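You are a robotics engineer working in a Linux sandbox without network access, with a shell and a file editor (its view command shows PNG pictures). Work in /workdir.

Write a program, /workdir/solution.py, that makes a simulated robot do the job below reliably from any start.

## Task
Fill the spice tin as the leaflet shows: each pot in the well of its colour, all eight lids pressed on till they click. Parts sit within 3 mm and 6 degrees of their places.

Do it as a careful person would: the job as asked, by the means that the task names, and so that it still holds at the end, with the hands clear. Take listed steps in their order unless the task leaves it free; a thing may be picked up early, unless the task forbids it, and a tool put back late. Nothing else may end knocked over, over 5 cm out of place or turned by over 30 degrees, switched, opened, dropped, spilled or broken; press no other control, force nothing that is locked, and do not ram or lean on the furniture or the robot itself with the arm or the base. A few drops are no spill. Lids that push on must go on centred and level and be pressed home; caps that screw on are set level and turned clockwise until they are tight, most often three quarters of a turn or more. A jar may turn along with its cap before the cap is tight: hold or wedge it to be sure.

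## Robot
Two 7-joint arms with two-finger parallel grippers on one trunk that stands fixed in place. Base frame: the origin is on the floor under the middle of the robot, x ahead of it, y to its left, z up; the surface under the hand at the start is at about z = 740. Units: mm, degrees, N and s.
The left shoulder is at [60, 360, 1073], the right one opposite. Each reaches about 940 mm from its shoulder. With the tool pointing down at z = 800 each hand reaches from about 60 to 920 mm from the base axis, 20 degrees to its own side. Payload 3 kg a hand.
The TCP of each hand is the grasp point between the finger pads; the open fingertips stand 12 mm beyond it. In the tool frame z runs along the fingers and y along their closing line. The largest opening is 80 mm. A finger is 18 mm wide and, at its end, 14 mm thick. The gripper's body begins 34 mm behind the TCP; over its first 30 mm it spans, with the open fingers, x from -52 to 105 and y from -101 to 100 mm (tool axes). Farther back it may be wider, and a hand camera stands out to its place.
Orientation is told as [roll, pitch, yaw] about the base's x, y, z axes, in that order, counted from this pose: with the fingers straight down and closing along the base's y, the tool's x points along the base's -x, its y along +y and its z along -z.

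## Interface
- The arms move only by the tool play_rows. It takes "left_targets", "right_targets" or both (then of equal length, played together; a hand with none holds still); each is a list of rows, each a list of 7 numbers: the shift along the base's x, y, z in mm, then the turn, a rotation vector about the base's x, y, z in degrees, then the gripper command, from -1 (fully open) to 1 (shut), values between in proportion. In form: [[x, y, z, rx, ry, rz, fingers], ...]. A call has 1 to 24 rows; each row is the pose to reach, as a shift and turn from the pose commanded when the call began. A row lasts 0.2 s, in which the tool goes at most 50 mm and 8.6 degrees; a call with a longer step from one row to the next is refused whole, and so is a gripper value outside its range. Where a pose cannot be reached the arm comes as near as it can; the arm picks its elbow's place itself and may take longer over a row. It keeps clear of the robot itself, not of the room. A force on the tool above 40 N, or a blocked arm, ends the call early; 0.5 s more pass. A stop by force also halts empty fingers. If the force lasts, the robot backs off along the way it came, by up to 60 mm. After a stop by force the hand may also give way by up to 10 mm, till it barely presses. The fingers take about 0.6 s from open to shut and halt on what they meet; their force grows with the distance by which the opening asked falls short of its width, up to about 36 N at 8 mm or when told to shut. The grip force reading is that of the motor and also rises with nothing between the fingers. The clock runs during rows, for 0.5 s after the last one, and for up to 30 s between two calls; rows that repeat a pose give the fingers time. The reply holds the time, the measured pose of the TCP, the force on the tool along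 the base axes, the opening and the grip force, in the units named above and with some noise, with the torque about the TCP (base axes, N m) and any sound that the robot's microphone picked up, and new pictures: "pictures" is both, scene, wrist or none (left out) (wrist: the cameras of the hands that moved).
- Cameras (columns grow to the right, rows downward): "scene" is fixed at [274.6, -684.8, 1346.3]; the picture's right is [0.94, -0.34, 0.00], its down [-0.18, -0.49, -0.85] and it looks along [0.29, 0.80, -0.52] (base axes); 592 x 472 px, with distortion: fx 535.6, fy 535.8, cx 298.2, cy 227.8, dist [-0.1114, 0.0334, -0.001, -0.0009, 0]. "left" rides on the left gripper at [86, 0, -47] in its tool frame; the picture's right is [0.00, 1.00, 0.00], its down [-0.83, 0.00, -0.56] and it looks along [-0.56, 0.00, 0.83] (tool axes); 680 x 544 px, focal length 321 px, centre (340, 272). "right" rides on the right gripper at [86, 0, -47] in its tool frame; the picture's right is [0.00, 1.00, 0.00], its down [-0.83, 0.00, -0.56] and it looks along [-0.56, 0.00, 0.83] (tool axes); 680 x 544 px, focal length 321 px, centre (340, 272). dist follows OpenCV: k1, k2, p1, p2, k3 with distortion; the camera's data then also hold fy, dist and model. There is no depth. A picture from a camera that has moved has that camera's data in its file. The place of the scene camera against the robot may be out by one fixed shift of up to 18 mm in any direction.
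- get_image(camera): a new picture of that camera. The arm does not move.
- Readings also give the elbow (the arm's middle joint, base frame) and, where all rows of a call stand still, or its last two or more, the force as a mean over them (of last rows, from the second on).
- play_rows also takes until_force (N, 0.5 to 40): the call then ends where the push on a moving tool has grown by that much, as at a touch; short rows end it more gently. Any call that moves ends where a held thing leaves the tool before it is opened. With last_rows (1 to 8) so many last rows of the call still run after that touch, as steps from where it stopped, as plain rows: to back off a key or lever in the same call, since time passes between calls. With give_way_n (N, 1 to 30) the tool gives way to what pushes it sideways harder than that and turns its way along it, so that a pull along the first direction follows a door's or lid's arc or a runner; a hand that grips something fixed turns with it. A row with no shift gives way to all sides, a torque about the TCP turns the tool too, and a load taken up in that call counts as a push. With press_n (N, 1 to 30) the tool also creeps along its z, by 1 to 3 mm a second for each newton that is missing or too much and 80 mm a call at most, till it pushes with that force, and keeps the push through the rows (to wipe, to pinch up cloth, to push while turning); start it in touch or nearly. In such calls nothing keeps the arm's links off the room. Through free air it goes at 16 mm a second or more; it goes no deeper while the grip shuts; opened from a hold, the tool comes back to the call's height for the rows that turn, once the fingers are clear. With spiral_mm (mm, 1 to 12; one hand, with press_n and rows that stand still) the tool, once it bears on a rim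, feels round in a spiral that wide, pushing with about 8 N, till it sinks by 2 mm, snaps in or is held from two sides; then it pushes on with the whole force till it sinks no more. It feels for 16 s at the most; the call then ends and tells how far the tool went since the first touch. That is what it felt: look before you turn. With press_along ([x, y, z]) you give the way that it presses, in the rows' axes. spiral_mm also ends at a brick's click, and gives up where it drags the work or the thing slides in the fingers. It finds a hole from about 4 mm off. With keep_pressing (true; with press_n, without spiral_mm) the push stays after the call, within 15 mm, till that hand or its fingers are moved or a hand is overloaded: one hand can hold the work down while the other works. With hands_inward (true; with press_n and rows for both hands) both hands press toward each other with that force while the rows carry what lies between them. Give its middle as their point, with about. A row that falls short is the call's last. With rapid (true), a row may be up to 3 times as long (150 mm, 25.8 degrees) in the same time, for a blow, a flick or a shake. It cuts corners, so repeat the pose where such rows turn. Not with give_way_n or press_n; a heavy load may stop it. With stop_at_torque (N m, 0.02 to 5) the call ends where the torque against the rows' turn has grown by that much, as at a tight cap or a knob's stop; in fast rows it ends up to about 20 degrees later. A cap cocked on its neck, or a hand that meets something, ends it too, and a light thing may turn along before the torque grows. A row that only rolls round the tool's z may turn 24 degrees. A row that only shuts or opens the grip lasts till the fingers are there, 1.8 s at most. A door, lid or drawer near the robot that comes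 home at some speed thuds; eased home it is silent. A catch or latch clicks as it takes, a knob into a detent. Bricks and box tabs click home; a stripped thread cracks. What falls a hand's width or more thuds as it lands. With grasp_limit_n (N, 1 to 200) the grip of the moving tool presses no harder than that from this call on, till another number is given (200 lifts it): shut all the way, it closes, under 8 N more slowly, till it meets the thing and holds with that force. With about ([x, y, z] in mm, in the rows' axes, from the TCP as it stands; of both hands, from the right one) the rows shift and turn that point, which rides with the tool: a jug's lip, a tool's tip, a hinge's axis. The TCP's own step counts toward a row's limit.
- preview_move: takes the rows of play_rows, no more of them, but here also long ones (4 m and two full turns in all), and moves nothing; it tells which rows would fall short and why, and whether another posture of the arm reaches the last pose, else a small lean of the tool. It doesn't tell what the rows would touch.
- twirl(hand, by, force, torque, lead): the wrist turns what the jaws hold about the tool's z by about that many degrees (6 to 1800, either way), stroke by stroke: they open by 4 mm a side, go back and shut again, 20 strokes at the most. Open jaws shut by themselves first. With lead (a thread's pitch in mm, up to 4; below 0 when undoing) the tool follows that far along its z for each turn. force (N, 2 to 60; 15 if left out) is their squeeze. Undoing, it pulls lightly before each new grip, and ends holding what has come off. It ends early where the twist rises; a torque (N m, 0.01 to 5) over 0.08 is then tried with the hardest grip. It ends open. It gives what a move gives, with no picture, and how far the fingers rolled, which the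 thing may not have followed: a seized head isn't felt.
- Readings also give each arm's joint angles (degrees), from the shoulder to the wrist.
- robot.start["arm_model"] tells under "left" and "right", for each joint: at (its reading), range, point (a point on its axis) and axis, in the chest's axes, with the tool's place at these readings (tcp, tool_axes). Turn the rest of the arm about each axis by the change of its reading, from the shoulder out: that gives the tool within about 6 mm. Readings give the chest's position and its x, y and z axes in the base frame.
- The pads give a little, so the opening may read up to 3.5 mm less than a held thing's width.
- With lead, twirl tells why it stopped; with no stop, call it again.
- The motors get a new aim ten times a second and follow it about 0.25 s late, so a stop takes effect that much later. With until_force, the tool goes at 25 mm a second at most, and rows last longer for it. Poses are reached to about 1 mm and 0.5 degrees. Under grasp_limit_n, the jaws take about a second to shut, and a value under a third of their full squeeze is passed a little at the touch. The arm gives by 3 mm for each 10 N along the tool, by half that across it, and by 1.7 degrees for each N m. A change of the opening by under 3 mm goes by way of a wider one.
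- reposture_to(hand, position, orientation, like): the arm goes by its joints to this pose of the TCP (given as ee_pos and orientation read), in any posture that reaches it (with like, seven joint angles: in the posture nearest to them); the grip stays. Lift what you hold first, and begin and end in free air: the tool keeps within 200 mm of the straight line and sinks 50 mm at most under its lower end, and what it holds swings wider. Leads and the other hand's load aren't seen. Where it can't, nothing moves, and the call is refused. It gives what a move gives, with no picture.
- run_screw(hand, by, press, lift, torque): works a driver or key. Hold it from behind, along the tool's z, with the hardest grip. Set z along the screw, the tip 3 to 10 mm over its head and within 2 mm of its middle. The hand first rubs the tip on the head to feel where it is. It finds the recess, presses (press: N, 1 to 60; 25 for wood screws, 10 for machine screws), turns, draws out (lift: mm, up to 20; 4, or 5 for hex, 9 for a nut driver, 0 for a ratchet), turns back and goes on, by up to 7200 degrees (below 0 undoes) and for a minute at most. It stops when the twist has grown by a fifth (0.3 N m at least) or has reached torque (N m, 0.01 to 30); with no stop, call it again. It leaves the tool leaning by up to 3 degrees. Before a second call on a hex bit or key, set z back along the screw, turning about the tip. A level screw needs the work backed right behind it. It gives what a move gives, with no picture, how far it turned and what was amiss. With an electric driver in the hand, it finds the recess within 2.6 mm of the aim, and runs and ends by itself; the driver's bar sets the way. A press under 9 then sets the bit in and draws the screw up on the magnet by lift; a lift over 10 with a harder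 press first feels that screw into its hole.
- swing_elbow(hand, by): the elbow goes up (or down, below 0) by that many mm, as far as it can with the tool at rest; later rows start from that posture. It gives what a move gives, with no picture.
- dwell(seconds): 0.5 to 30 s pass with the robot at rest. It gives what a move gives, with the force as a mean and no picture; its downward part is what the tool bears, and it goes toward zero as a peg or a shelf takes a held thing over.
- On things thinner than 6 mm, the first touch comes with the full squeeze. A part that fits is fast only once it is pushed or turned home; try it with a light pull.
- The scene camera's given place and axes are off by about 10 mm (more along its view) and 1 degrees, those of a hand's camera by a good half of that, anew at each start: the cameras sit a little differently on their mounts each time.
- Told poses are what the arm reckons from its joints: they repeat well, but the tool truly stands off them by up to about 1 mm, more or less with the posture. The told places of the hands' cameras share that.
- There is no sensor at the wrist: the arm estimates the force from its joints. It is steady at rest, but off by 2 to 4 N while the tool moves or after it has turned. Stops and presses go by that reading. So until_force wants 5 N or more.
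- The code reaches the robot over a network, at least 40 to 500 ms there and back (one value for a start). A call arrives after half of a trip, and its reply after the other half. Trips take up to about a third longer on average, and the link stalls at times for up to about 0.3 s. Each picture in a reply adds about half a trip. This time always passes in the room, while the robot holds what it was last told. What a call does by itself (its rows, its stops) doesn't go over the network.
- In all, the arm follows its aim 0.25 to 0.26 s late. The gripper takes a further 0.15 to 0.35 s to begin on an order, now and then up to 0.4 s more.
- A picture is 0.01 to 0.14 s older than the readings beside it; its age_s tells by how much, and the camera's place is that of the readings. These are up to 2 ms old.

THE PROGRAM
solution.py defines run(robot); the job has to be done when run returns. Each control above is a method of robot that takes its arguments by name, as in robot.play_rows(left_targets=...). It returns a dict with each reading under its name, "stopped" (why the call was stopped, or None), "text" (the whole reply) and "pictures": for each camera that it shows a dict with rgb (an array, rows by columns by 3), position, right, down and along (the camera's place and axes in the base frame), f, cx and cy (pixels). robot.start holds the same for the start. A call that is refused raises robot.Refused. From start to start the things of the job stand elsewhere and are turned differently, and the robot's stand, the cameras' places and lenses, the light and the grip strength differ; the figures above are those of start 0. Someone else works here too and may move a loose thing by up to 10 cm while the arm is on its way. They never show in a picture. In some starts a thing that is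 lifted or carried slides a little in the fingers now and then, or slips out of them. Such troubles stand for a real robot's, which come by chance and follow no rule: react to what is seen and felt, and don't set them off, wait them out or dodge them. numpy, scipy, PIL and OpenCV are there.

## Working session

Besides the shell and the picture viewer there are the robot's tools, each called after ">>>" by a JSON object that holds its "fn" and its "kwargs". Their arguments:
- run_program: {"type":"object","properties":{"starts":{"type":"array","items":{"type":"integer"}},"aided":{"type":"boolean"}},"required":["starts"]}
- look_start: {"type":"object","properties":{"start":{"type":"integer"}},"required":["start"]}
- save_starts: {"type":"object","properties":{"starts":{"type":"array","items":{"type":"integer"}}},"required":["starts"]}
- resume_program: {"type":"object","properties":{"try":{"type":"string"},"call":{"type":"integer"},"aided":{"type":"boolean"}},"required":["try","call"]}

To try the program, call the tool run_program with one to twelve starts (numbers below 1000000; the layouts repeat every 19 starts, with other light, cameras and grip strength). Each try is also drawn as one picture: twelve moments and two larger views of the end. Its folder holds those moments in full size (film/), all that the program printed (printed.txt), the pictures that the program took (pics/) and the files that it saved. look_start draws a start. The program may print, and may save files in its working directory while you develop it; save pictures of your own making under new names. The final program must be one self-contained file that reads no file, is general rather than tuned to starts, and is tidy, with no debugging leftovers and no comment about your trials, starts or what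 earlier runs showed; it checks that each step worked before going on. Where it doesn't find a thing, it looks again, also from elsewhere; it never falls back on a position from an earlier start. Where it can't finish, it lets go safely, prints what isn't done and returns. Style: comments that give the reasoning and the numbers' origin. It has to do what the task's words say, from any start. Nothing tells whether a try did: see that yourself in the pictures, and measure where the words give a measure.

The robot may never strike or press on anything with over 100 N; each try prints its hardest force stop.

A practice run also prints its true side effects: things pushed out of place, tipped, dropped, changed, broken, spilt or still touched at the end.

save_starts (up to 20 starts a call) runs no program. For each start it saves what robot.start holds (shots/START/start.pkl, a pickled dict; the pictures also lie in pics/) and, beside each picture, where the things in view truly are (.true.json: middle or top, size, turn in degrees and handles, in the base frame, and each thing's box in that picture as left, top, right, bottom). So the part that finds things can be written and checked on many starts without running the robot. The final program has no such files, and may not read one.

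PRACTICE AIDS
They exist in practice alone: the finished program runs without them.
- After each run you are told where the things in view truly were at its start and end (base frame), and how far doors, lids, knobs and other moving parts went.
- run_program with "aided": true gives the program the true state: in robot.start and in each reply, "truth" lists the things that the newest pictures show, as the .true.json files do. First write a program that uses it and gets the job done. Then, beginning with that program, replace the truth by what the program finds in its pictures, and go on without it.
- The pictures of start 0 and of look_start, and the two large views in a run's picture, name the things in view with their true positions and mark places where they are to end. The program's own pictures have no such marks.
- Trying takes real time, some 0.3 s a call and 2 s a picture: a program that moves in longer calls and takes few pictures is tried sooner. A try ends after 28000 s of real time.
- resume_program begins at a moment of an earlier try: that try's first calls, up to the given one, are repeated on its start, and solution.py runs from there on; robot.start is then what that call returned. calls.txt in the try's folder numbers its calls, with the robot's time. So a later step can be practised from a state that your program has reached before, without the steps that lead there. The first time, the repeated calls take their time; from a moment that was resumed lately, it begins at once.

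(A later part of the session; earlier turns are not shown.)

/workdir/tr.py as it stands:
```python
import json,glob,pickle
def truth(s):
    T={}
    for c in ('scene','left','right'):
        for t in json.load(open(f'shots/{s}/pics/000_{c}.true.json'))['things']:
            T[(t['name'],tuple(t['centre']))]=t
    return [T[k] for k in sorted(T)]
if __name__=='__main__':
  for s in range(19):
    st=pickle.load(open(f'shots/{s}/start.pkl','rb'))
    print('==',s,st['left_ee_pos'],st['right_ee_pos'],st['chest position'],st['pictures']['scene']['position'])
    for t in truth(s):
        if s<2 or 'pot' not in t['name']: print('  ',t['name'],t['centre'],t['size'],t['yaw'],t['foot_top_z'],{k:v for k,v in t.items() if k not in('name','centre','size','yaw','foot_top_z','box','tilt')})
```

View /tmp/m0.png

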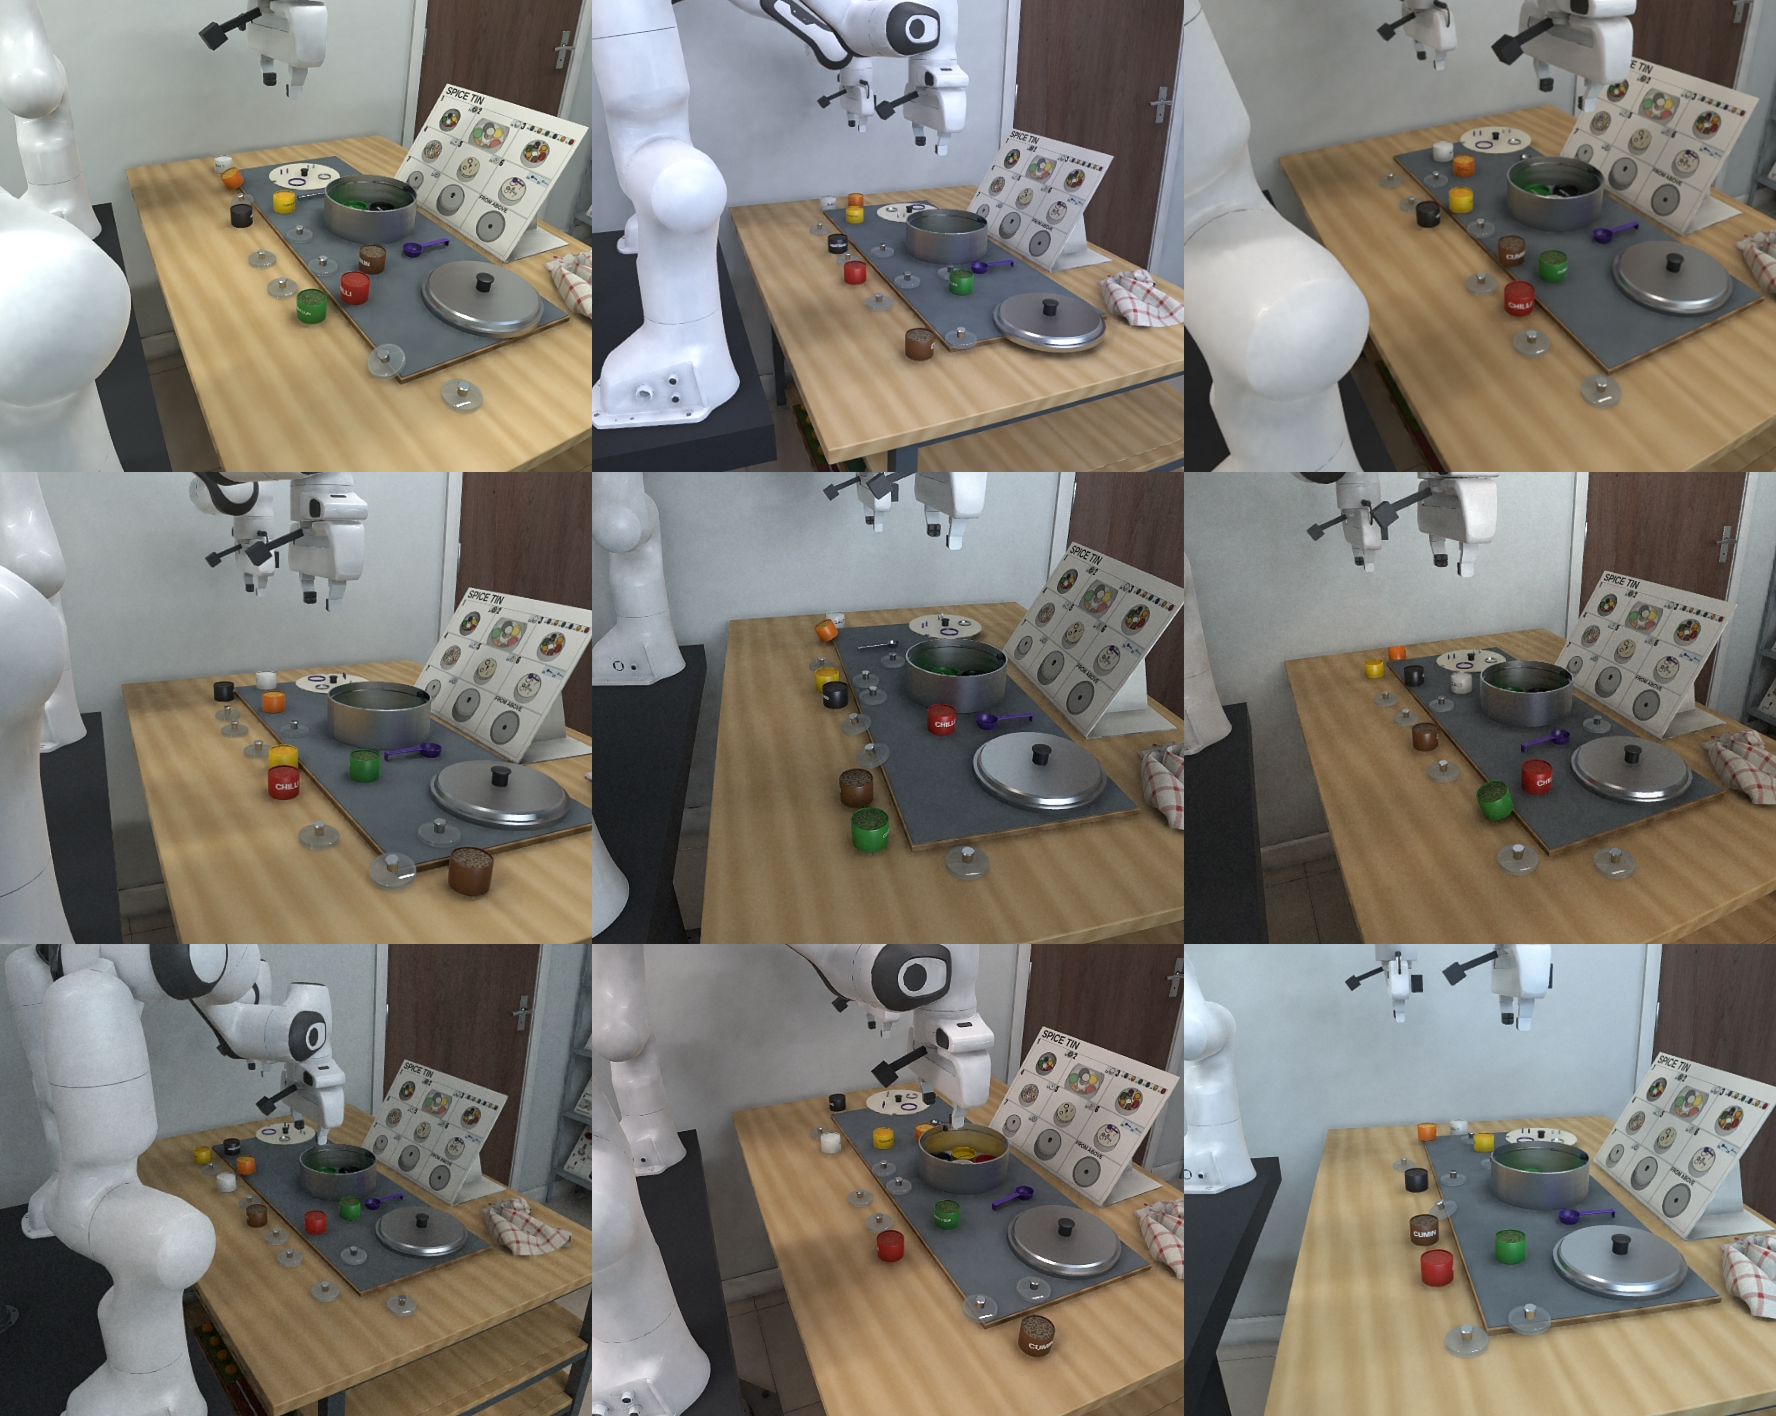

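View /tmp/m1.png

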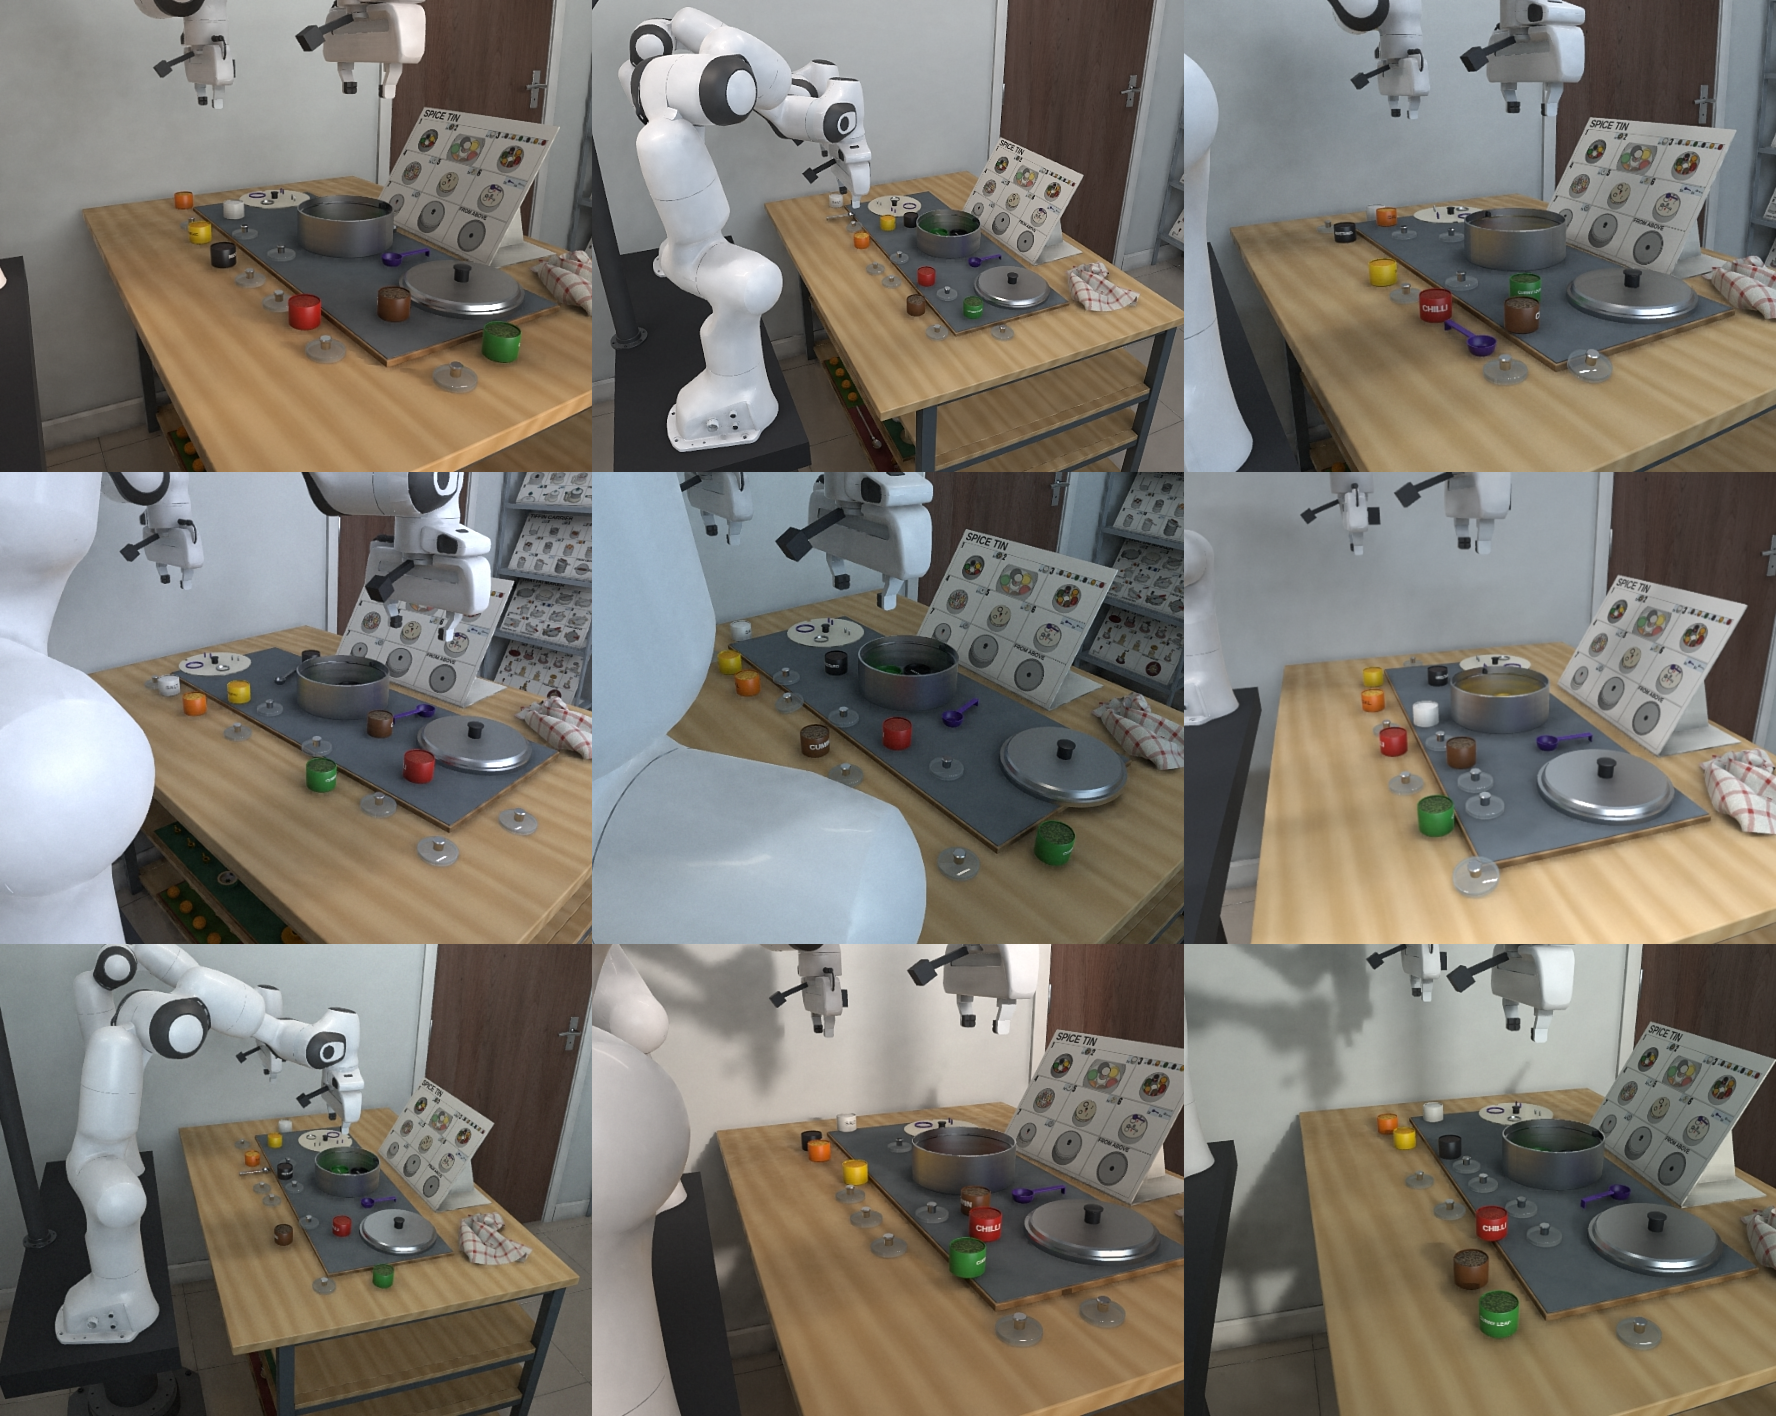

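```bash
cd /workdir; python3 -c "
from tr import *
for s in range(19):
    T=truth(s)
    print(s,len(T),[(t['name'],t['centre'],t['tilt']) for t in T if t['tilt']])
    print('     ',[(t['name'][:4],*map(int,t['centre'][:2])) for t in T if 'pot' in t['name']])
"
```

```text
0 16 []
      [('chil', 477, 57), ('cumi', 643, 15), ('curr', 559, -243), ('dal ', 556, 601), ('must', 661, 331), ('pot ', 474, 356), ('pot ', 479, -34), ('pot ', 494, 269), ('pot ', 578, 373), ('pot ', 588, -154), ('salt', 591, 503), ('turm', 585, 259)]
1 16 [('dal pot', [470.0, 461.0, 767.0], 25), ('pot lid', [460.0, 350.0, 758.0], 14)]
      [('chil', 517, -104), ('cumi', 593, -35), ('curr', 435, -107), ('dal ', 470, 461), ('must', 431, 259), ('pot ', 418, -20), ('pot ', 418, 87), ('pot ', 460, 350), ('pot ', 508, 0), ('pot ', 517, 130), ('salt', 484, 597), ('turm', 537, 265)]
2 16 []
      [('chil', 424, -49), ('cumi', 433, -384), ('curr', 607, -200), ('dal ', 600, 499), ('must', 439, 141), ('pot ', 433, -180), ('pot ', 433, 303), ('pot ', 440, 60), ('pot ', 517, -126), ('pot ', 528, 59), ('salt', 510, 498), ('turm', 541, 322)]
3 16 []
      [('chil', 453, -156), ('cumi', 505, -44), ('curr', 543, -120), ('dal ', 595, 324), ('must', 435, 171), ('pot ', 423, -241), ('pot ', 430, 251), ('pot ', 431, 385), ('pot ', 505, 72), ('pot ', 517, 314), ('salt', 589, 427), ('turm', 512, 173)]
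4 16 []
      [('chil', 426, -35), ('cumi', 555, -343), ('curr', 560, -44), ('dal ', 526, 342), ('must', 450, 501), ('pot ', 419, 263), ('pot ', 427, -184), ('pot ', 428, 366), ('pot ', 434, 139), ('pot ', 522, 192), ('salt', 562, 523), ('turm', 453, 50)]
5 16 [('dal pot', [471.0, 452.0, 767.0], 26), ('pot lid', [465.0, -15.0, 759.0], 16)]
      [('chil', 611, -65), ('cumi', 433, -219), ('curr', 435, -316), ('dal ', 471, 452), ('must', 445, 97), ('pot ', 438, 282), ('pot ', 465, -15), ('pot ', 517, 80), ('pot ', 517, 158), ('pot ', 595, 247), ('salt', 506, 548), ('turm', 437, 170)]
6 16 [('curry leaf pot', [510.0, -128.0, 765.0], 17), ('dal pot', [571.0, 633.0, 765.0], 17)]
      [('chil', 596, -104), ('cumi', 484, 125), ('curr', 510, -128), ('dal ', 571, 633), ('must', 556, 422), ('pot ', 468, 364), ('pot ', 479, 13), ('pot ', 482, 248), ('pot ', 567, 258), ('pot ', 820, 34), ('salt', 644, 330), ('turm', 484, 546)]
7 16 []
      [('chil', 520, 0), ('cumi', 424, 114), ('curr', 624, 20), ('dal ', 504, 376), ('must', 518, 522), ('pot ', 422, -67), ('pot ', 425, 452), ('pot ', 433, 25), ('pot ', 444, 209), ('pot ', 536, -140), ('salt', 425, 322), ('turm', 427, 534)]
8 16 []
      [('chil', 468, -223), ('cumi', 587, -505), ('curr', 599, -190), ('dal ', 709, 147), ('must', 572, 465), ('pot ', 475, -30), ('pot ', 478, 311), ('pot ', 481, -129), ('pot ', 559, 48), ('pot ', 562, -35), ('salt', 482, 219), ('turm', 604, 167)]
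9 16 [('pot lid', [523.0, 68.0, 761.0], 21)]
      [('chil', 489, -149), ('cumi', 483, -19), ('curr', 608, -127), ('dal ', 546, 536), ('must', 490, 218), ('pot ', 472, 357), ('pot ', 523, 68), ('pot ', 569, 215), ('pot ', 659, 494), ('pot ', 674, 296), ('salt', 643, 599), ('turm', 677, 414)]
10 16 []
      [('chil', 548, -36), ('cumi', 668, -98), ('curr', 740, -247), ('dal ', 574, 709), ('must', 524, 257), ('pot ', 536, 151), ('pot ', 540, 525), ('pot ', 541, 40), ('pot ', 614, 368), ('pot ', 628, 213), ('salt', 645, 516), ('turm', 527, 416)]
11 16 [('pot lid', [556.0, 373.0, 758.0], 13), ('small steel measure', [541.0, 466.0, 752.0], 8)]
      [('chil', 621, -55), ('cumi', 542, -159), ('curr', 662, -244), ('dal ', 540, 251), ('must', 736, 305), ('pot ', 523, 86), ('pot ', 538, -2), ('pot ', 556, 373), ('pot ', 605, 99), ('pot ', 643, -139), ('salt', 564, 595), ('turm', 656, 316)]
12 16 []
      [('chil', 432, -163), ('cumi', 508, -285), ('curr', 569, -202), ('dal ', 563, 398), ('must', 443, 347), ('pot ', 424, -64), ('pot ', 434, 462), ('pot ', 517, -85), ('pot ', 556, 268), ('pot ', 638, 194), ('salt', 571, 503), ('turm', 418, 29)]
13 16 []
      [('chil', 658, -231), ('cumi', 731, -79), ('curr', 532, -132), ('dal ', 522, 268), ('must', 889, 306), ('pot ', 527, 476), ('pot ', 530, 112), ('pot ', 535, -365), ('pot ', 594, -51), ('pot ', 633, 143), ('salt', 530, 406), ('turm', 617, 236)]
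14 16 [('pot lid', [459.0, 268.0, 758.0], 14)]
      [('chil', 537, 32), ('cumi', 422, 111), ('curr', 544, -295), ('dal ', 426, 378), ('must', 612, 331), ('pot ', 419, 15), ('pot ', 424, 582), ('pot ', 459, 268), ('pot ', 505, 359), ('pot ', 508, 151), ('salt', 539, 651), ('turm', 438, 493)]
15 16 []
      [('chil', 436, 23), ('cumi', 534, -82), ('curr', 454, -238), ('dal ', 426, 252), ('must', 593, 343), ('pot ', 436, 114), ('pot ', 518, -1), ('pot ', 527, -231), ('pot ', 535, -158), ('pot ', 571, 556), ('salt', 514, 107), ('turm', 446, 424)]
16 16 []
      [('chil', 626, -185), ('cumi', 470, -167), ('curr', 655, -401), ('dal ', 483, 305), ('must', 559, 164), ('pot ', 475, 122), ('pot ', 477, 455), ('pot ', 487, 40), ('pot ', 567, 80), ('pot ', 590, 246), ('salt', 658, 543), ('turm', 584, 403)]
17 16 []
      [('chil', 564, -22), ('cumi', 593, 65), ('curr', 489, -109), ('dal ', 423, 483), ('must', 425, 567), ('pot ', 418, 11), ('pot ', 418, 123), ('pot ', 422, 233), ('pot ', 517, 74), ('pot ', 602, 449), ('salt', 536, 656), ('turm', 456, 314)]
18 16 []
      [('chil', 590, -133), ('cumi', 525, -232), ('curr', 527, -341), ('dal ', 524, 446), ('must', 618, 216), ('pot ', 530, 121), ('pot ', 552, -20), ('pot ', 630, 138), ('pot ', 634, 43), ('pot ', 665, -72), ('salt', 643, 467), ('turm', 543, 331)]
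```

```bash
cd /workdir; cat > lib0.py <<'E'
import numpy as np, cv2, pickle
from scipy.spatial.transform import Rotation as Rot
R0=np.diag([-1.,1,-1])
def ori2R(o): return Rot.from_euler('xyz',o,degrees=True).as_matrix()@R0
def R2ori(R): return Rot.from_matrix(R@R0).as_euler('xyz',degrees=True)
class Bot:
    def __init__(s,robot):
        s.r=robot; s.last=robot.start; s.g={'left':-1.,'right':-1.}; s.n=0
    def pose(s,h):
        return np.array(s.last[h+'_ee_pos'],float),ori2R(s.last[h+'_orientation'])
    def move(s,h,p,R=None,g=None,step=45,hold=0,**kw):
        p0,Ra=s.pose(h)
        if R is None: R=Ra
        if g is not None: s.g[h]=g
        d=np.array(p,float)-p0; rv=Rot.from_matrix(R@Ra.T).as_rotvec(degrees=True)
        n=max(1,int(np.ceil(max(np.linalg.norm(d)/step,np.linalg.norm(rv)/8))))
        done=0
        while done<n:
            m=min(22,n-done)
            rows=[list(d*(i+1)/n)+list(rv*(i+1)/n)+[s.g[h]] for i in range(m)]
            done+=m
            if done==n: rows+= [rows[-1]]*hold
            r=s.r.play_rows(**{h+'_targets':rows},**kw); s.last={**s.last,**r}
            if r['stopped']: print('stopped',r['stopped']); break
        return r
    def snap(s,h,name):
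        r=s.r.get_image(camera=h)
        pic=r['pictures'][h]
        pickle.dump({'pic':pic,'truth':r.get('truth'),'pose':s.pose(h) if h!='scene' else None},open(name+'.pkl','wb'))
        return r
    def lookat(s,h,target,dist,ori,name):
        R=ori2R(ori); along=R@np.array([-.5635,0,.8261])
        p=np.array(target)-along*dist-R@np.array([86,0,-47.])
        r=s.move(h,p,R,hold=1)
        print(name,p.round(),r[h+'_ee_pos'],r[h+'_orientation'],r[h+'_joint angles'])
        return s.snap(h,name)
E
python3 -c "
import pickle,numpy as np,cv2
s=pickle.load(open('shots/0/start.pkl','rb'))
def ray(c,u,v):
    x,y=(u-c['cx'])/c['f'],(v-c['cy'])/c['f']
    return np.array(c['position']),np.array(c['right'])*x+np.array(c['down'])*y+np.array(c['along'])
c=s['pictures']['right']
for u,v in[(335,376),(551,377)]:
    o,d=ray(c,u,v); print(o+d*(740-o[2])/d[2])
c=s['pictures']['scene']
for u,v in[(512,280)]:
    o,d=ray(c,u,v); print(o+d*(740-o[2])/d[2])
o,d=ray(c,465,77)
for y in (380,400,420): print(o+d*(y-o[1])/d[1])
"

```

```text
[924.53914825 -30.94144129 740.        ]
[927.60104901 395.85434312 740.        ]
[925.83409502 -59.67172289 740.        ]
[1078.43034422  380.          991.21214632]
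[1093.5285851   400.          984.54257732]
[1108.62682597  420.          977.87300831]
```

```bash
cd /workdir; cp lib0.py solution.py; cat >> solution.py <<'E'
def run(robot):
    b=Bot(robot)
    for t in robot.start['truth'] if isinstance(robot.start['truth'],list) else [robot.start['truth']]: print(t)
    # start 14: tin at 685,180
    b.move('right',[400,-350,1050])
    b.move('left',[600,300,1100])
    b.lookat('left',[965,180,880],290,[0,-23,0],'leaf')
    for i,f in enumerate((0.80,0.52,0.25)):
        for j,y in enumerate((325,180,37)):
            b.lookat('left',[875+160*f,y,740+245*f],150,[0,-23,0],f'leaf{i}{j}')
    b.move('left',[700,180,1000],R0)
    b.lookat('left',[685,180,770],210,[0,34,0],'tin_top')
    b.lookat('left',[685,180,770],230,[0,0,0],'tin_obl')
    b.lookat('left',[714,533,755],230,[0,0,0],'plate_obl0')
    b.lookat('left',[714,533,755],160,[0,0,0],'plate_obl')
    b.lookat('left',[714,533,755],170,[0,34,0],'plate_top')
    b.lookat('left',[741,352,755],200,[0,34,0],'steel_top')
    b.move('left',[600,300,1100],R0)
E
```

```text
(no output)
```

>>> {"fn": "run_program", "kwargs": {"starts": [14], "aided": true}}

```text
start 14: the program ran to its end; ended at 37 s after 36 calls; force stops 0; side effects: none; picture: runs/002_start14/film.png
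truly, at the start (base frame, mm): round spice tin middle [685.0, 180.0, 790.0], turned -90.0 degrees; salt pot middle [539.0, 651.0, 759.0], turned 38.0 degrees; chilli pot middle [537.0, 32.0, 771.0], turned -149.0 degrees; turmeric pot middle [438.0, 493.0, 759.0], turned -137.0 degrees; mustard pot middle [612.0, 331.0, 771.0], turned -71.0 degrees; curry leaf pot middle [544.0, -295.0, 759.0], turned 25.0 degrees; dal pot middle [426.0, 378.0, 759.0], turned -96.0 degrees; cumin pot middle [422.0, 111.0, 759.0], turned -3.0 degrees; small steel measure middle [741.0, 352.0, 757.0], turned -3.0 degrees; purple measure middle [694.0, 31.0, 759.0], turned 14.0 degrees; notched inner plate middle [714.0, 533.0, 762.0], turned -3.0 degrees; pot lid middle [424.0, 582.0, 752.0], turned -45.0 degrees; pot lid middle [459.0, 268.0, 758.0], turned -72.0 degrees; pot lid middle [508.0, 151.0, 764.0], turned 114.0 degrees; pot lid middle [505.0, 359.0, 764.0], turned -41.0 degrees; pot lid middle [419.0, 15.0, 752.0], turned -70.0 degrees
truly, at the end (base frame, mm): round spice tin middle [685.0, 180.0, 790.0], turned -90.0 degrees; salt pot middle [539.0, 651.0, 759.0], turned 38.0 degrees; chilli pot middle [537.0, 32.0, 771.0], turned -149.0 degrees; turmeric pot middle [438.0, 493.0, 759.0], turned -137.0 degrees; mustard pot middle [612.0, 331.0, 771.0], turned -71.0 degrees; curry leaf pot middle [544.0, -295.0, 759.0], turned 25.0 degrees; dal pot middle [426.0, 378.0, 759.0], turned -96.0 degrees; cumin pot middle [422.0, 111.0, 759.0], turned -3.0 degrees; small steel measure middle [741.0, 352.0, 757.0], turned -3.0 degrees; purple measure middle [694.0, 31.0, 759.0], turned 14.0 degrees; notched inner plate middle [714.0, 533.0, 762.0], turned -3.0 degrees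; pot lid middle [424.0, 582.0, 752.0], turned -45.0 degrees; pot lid middle [459.0, 268.0, 758.0], turned -72.0 degrees; pot lid middle [508.0, 151.0, 764.0], turned 114.0 degrees; pot lid middle [505.0, 359.0, 764.0], turned -41.0 degrees; pot lid middle [419.0, 15.0, 752.0], turned -70.0 degrees
], 'size': [192.0, 192.0, 21.0], 'yaw': -3.0, 'tilt': 0, 'foot_top_z': [752.0, 773.0]}
{'name': 'pot lid', 'centre': [424.0, 582.0, 752.0], 'size': [55.0, 55.0, 24.0], 'yaw': -45.0, 'tilt': 0, 'foot_top_z': [740.0, 764.0]}
{'name': 'pot lid', 'centre': [459.0, 268.0, 758.0], 'size': [55.0, 55.0, 24.0], 'yaw': -72.0, 'tilt': 14, 'foot_top_z': [738.0, 778.0]}
{'name': 'pot lid', 'centre': [508.0, 151.0, 764.0], 'size': [55.0, 55.0, 24.0], 'yaw': 114.0, 'tilt': 0, 'foot_top_z': [752.0, 776.0]}
{'name': 'pot lid', 'centre': [505.0, 359.0, 764.0], 'size': [55.0, 55.0, 24.0], 'yaw': -41.0, 'tilt': 0, 'foot_top_z': [752.0, 776.0]}
{'name': 'pot lid', 'centre': [419.0, 15.0, 752.0], 'size': [55.0, 55.0, 24.0], 'yaw': -70.0, 'tilt': 0, 'foot_top_z': [740.0, 764.0]}
leaf [ 818.  180. 1027.] [817.9, 180.2, 1025.5] [0.1, -23.1, 0.0] [12.0, 33.1, 2.6, 85.2, -10.8, 39.7, 20.8]
leaf00 [ 974.  325. 1007.] [931.9, 285.9, 1012.5] [-0.2, -23.1, 0.0] [4.2, 68.4, 3.8, 25.5, -5.9, 63.0, 6.4]
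leaf01 [ 974.  180. 1007.] [931.8, 284.2, 1013.2] [-0.2, -23.2, 0.0] [4.4, 69.3, 3.8, 23.8, -5.9, 63.8, 6.4]
leaf02 [ 974.   37. 1007.] [931.4, 280.5, 1012.6] [-0.2, -23.2, 0.0] [4.7, 69.6, 3.7, 23.4, -6.0, 64.0, 6.7]
leaf10 [930. 325. 939.] [929.3, 325.2, 938.5] [-0.2, -23.0, 0.0] [2.0, 62.7, 0.9, 46.8, -2.1, 47.6, 3.3]
leaf11 [930. 180. 939.] [928.1, 215.4, 938.6] [0.1, -23.1, 0.1] [10.4, 74.2, -1.1, 25.7, -3.7, 57.5, 11.8]
leaf12 [930.  37. 939.] [926.3, 205.6, 938.7] [0.0, -23.1, 0.1] [11.2, 73.8, -1.2, 26.4, -3.8, 57.2, 12.6]
leaf20 [886. 325. 873.] [886.7, 324.6, 873.1] [0.0, -23.1, 0.1] [4.3, 54.9, -2.5, 71.0, 1.4, 31.1, 2.4]
leaf21 [886. 180. 873.] [885.0, 178.9, 871.8] [0.2, -22.9, -0.2] [16.5, 59.9, -5.7, 61.9, -1.3, 36.2, 15.3]
leaf22 [886.  37. 873.] [885.5, 67.7, 872.7] [0.2, -23.0, -0.2] [22.8, 78.5, -7.0, 27.2, -2.3, 53.1, 23.6]
tin_top [729. 180. 893.] [725.9, 179.8, 903.3] [0.3, 30.7, 0.3] [13.3, 67.9, -1.1, 32.9, 7.7, 109.3, 13.5]
tin_obl [641. 180. 913.] [641.6, 180.3, 913.5] [0.0, 0.2, 0.0] [24.3, 21.8, -7.6, 113.8, 4.1, 44.9, 14.4]
plate_obl0 [670. 533. 898.] [669.6, 533.2, 897.7] [0.0, 0.3, 0.0] [-2.8, 27.7, -14.0, 107.8, 9.0, 45.9, -21.6]
plate_obl [710. 533. 840.] [710.2, 532.0, 839.8] [0.0, -0.1, -0.1] [-2.9, 39.3, -13.4, 98.2, 12.3, 43.9, -22.3]
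plate_top [758. 533. 838.] [747.1, 533.1, 838.6] [0.0, 26.4, 0.0] [-8.4, 75.6, -13.6, 28.6, 6.7, 102.0, -15.0]
steel_top [785. 352. 868.] [748.7, 520.1, 840.7] [-0.1, 26.7, 0.0] [-8.0, 75.4, -11.9, 28.5, 5.6, 102.6, -13.8]
```

```bash
cd /workdir; ls runs/002_start14 runs/002_start14/pics; cat > mont.py <<'E'
import sys,pickle,numpy as np,cv2
from PIL import Image
def load(f):
    if f.endswith('.pkl'): return pickle.load(open(f,'rb'))['pic']['rgb']
    return np.array(Image.open(f).convert('RGB'))
def mont(fs,out,cols=2,flip=True,scale=1,crop=None):
    ims=[load(f) for f in fs]
    if flip: ims=[i[::-1,::-1] for i in ims]
    if crop: ims=[i[crop[1]:crop[3],crop[0]:crop[2]] for i in ims]
    ims=[cv2.resize(np.ascontiguousarray(i),None,fx=scale,fy=scale,interpolation=cv2.INTER_CUBIC) for i in ims]
    h=max(i.shape[0] for i in ims);w=max(i.shape[1] for i in ims)
    M=np.zeros((h*-(-len(ims)//cols),w*cols,3),np.uint8)
    for k,i in enumerate(ims): M[h*(k//cols):h*(k//cols)+i.shape[0],w*(k%cols):w*(k%cols)+i.shape[1]]=i
    Image.fromarray(M).save(out)
E
python3 -c "
from mont import *
d='runs/002_start14/'
mont([d+'leaf.pkl'],'/tmp/a.png',1,scale=2)
mont([d+f'leaf{k}.pkl' for k in ('00','10','11','20','21','22')],'/tmp/b.png',3)
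"
```

```text
runs/002_start14:
calls.txt
film
film.png
leaf.pkl
leaf00.pkl
leaf01.pkl
leaf02.pkl
leaf10.pkl
leaf11.pkl
leaf12.pkl
leaf20.pkl
leaf21.pkl
leaf22.pkl
pics
plate_obl.pkl
plate_obl0.pkl
plate_top.pkl
printed.txt
solution.py
steel_top.pkl
tin_obl.pkl
tin_top.pkl

runs/002_start14/pics:
000_left.json
000_left.png
000_right.json
000_right.png
000_scene.json
000_scene.png
005_left.json
005_left.png
007_left.json
007_left.png
009_left.json
009_left.png
011_left.json
011_left.png
014_left.json
014_left.png
016_left.json
016_left.png
018_left.json
018_left.png
020_left.json
020_left.png
023_left.json
023_left.png
025_left.json
025_left.png
029_left.json
029_left.png
031_left.json
031_left.png
034_left.json
034_left.png
036_left.json
036_left.png
038_left.json
038_left.png
040_left.json
040_left.png
```

View /tmp/a.png

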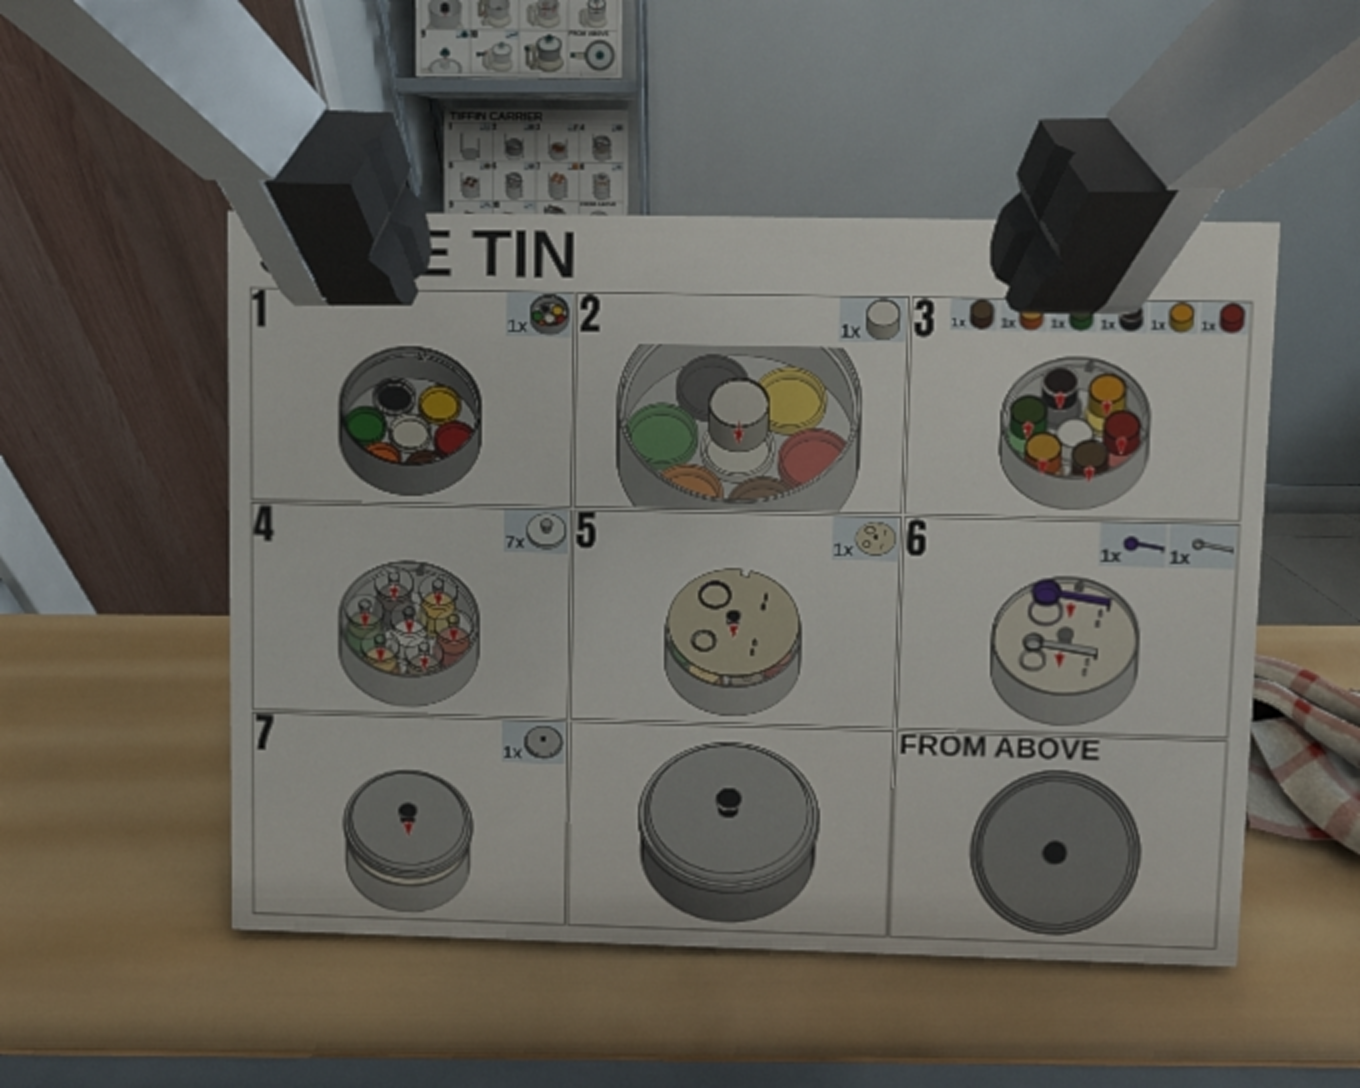

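View /tmp/b.png

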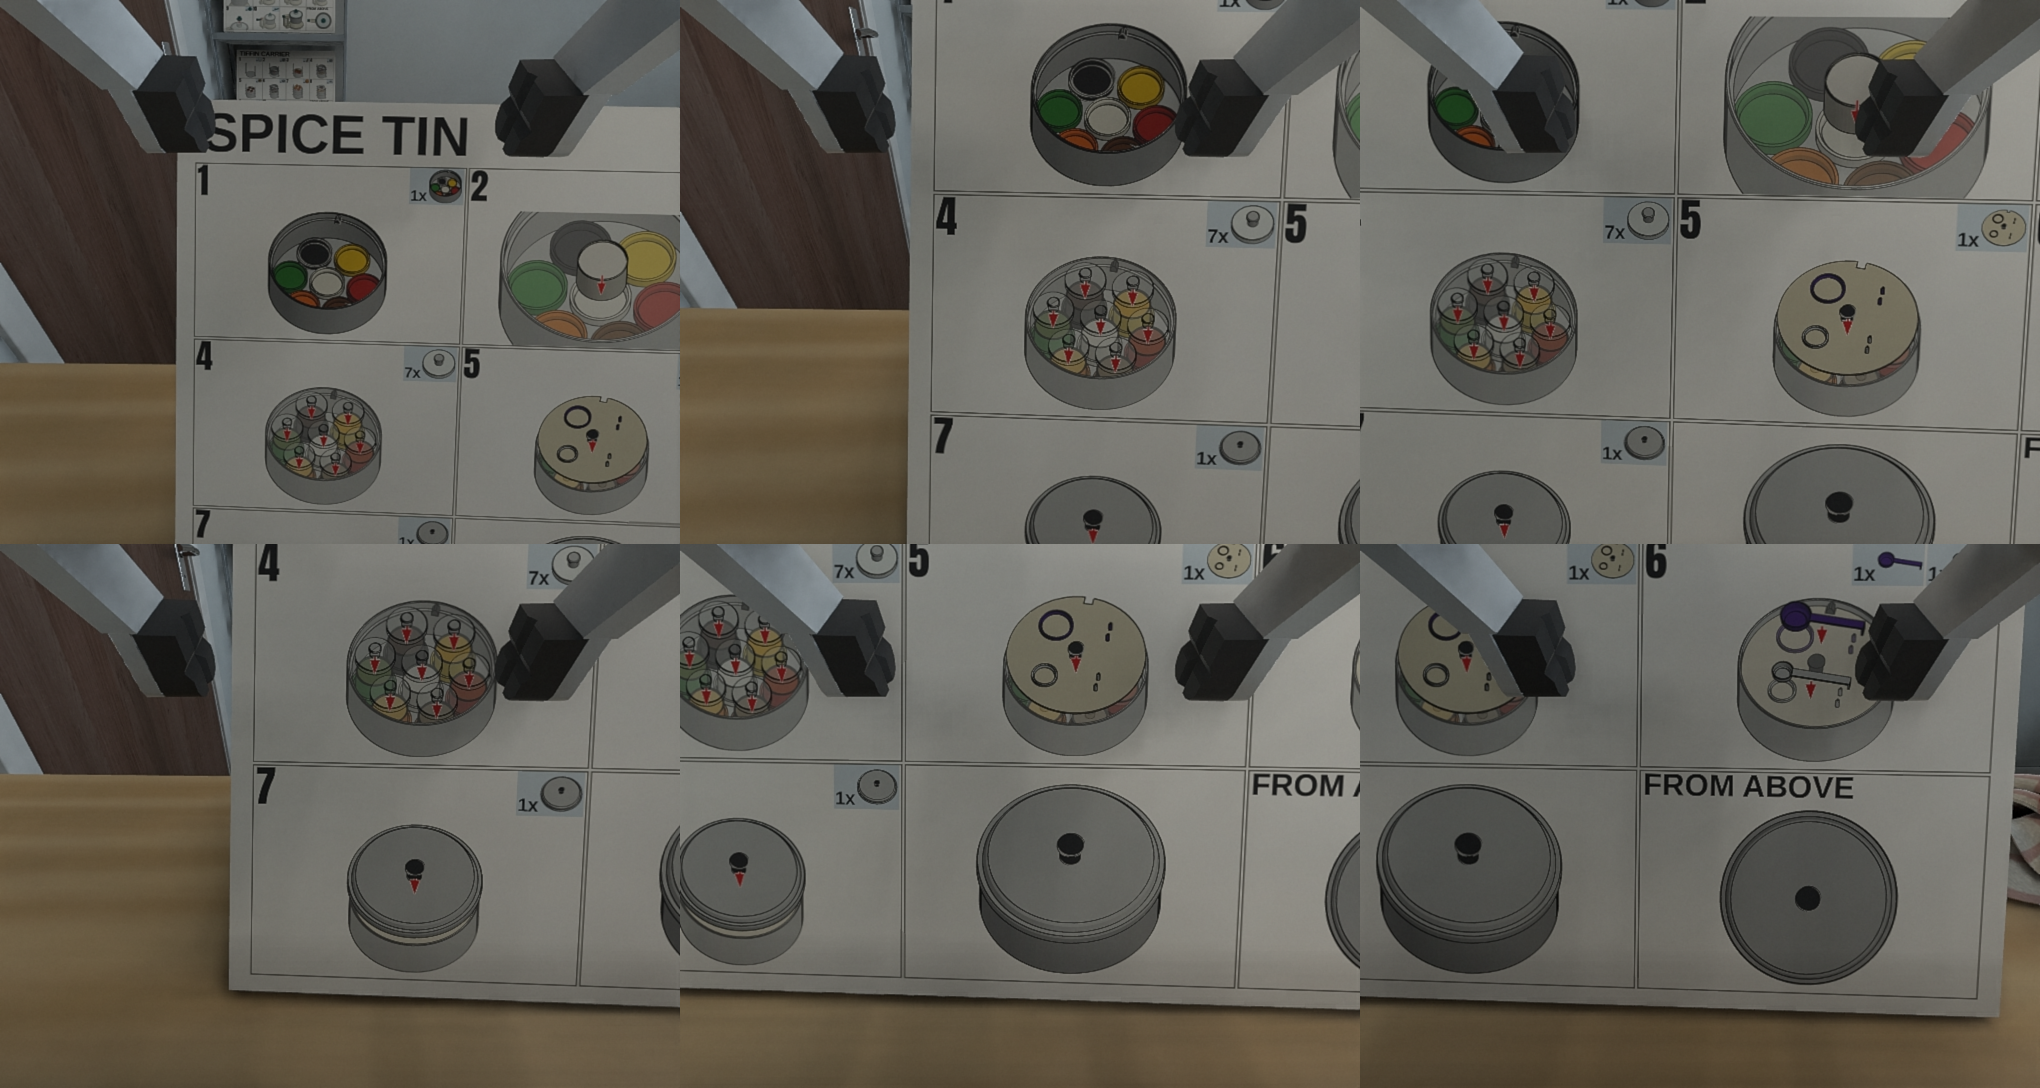

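```bash
cd /workdir; python3 -c "
from mont import *
d='runs/002_start14/'
mont([d+f'{k}.pkl' for k in ('tin_top','tin_obl','plate_obl','plate_top')],'/tmp/b.png',2,scale=1.5)
"
```

```text
(no output)
```

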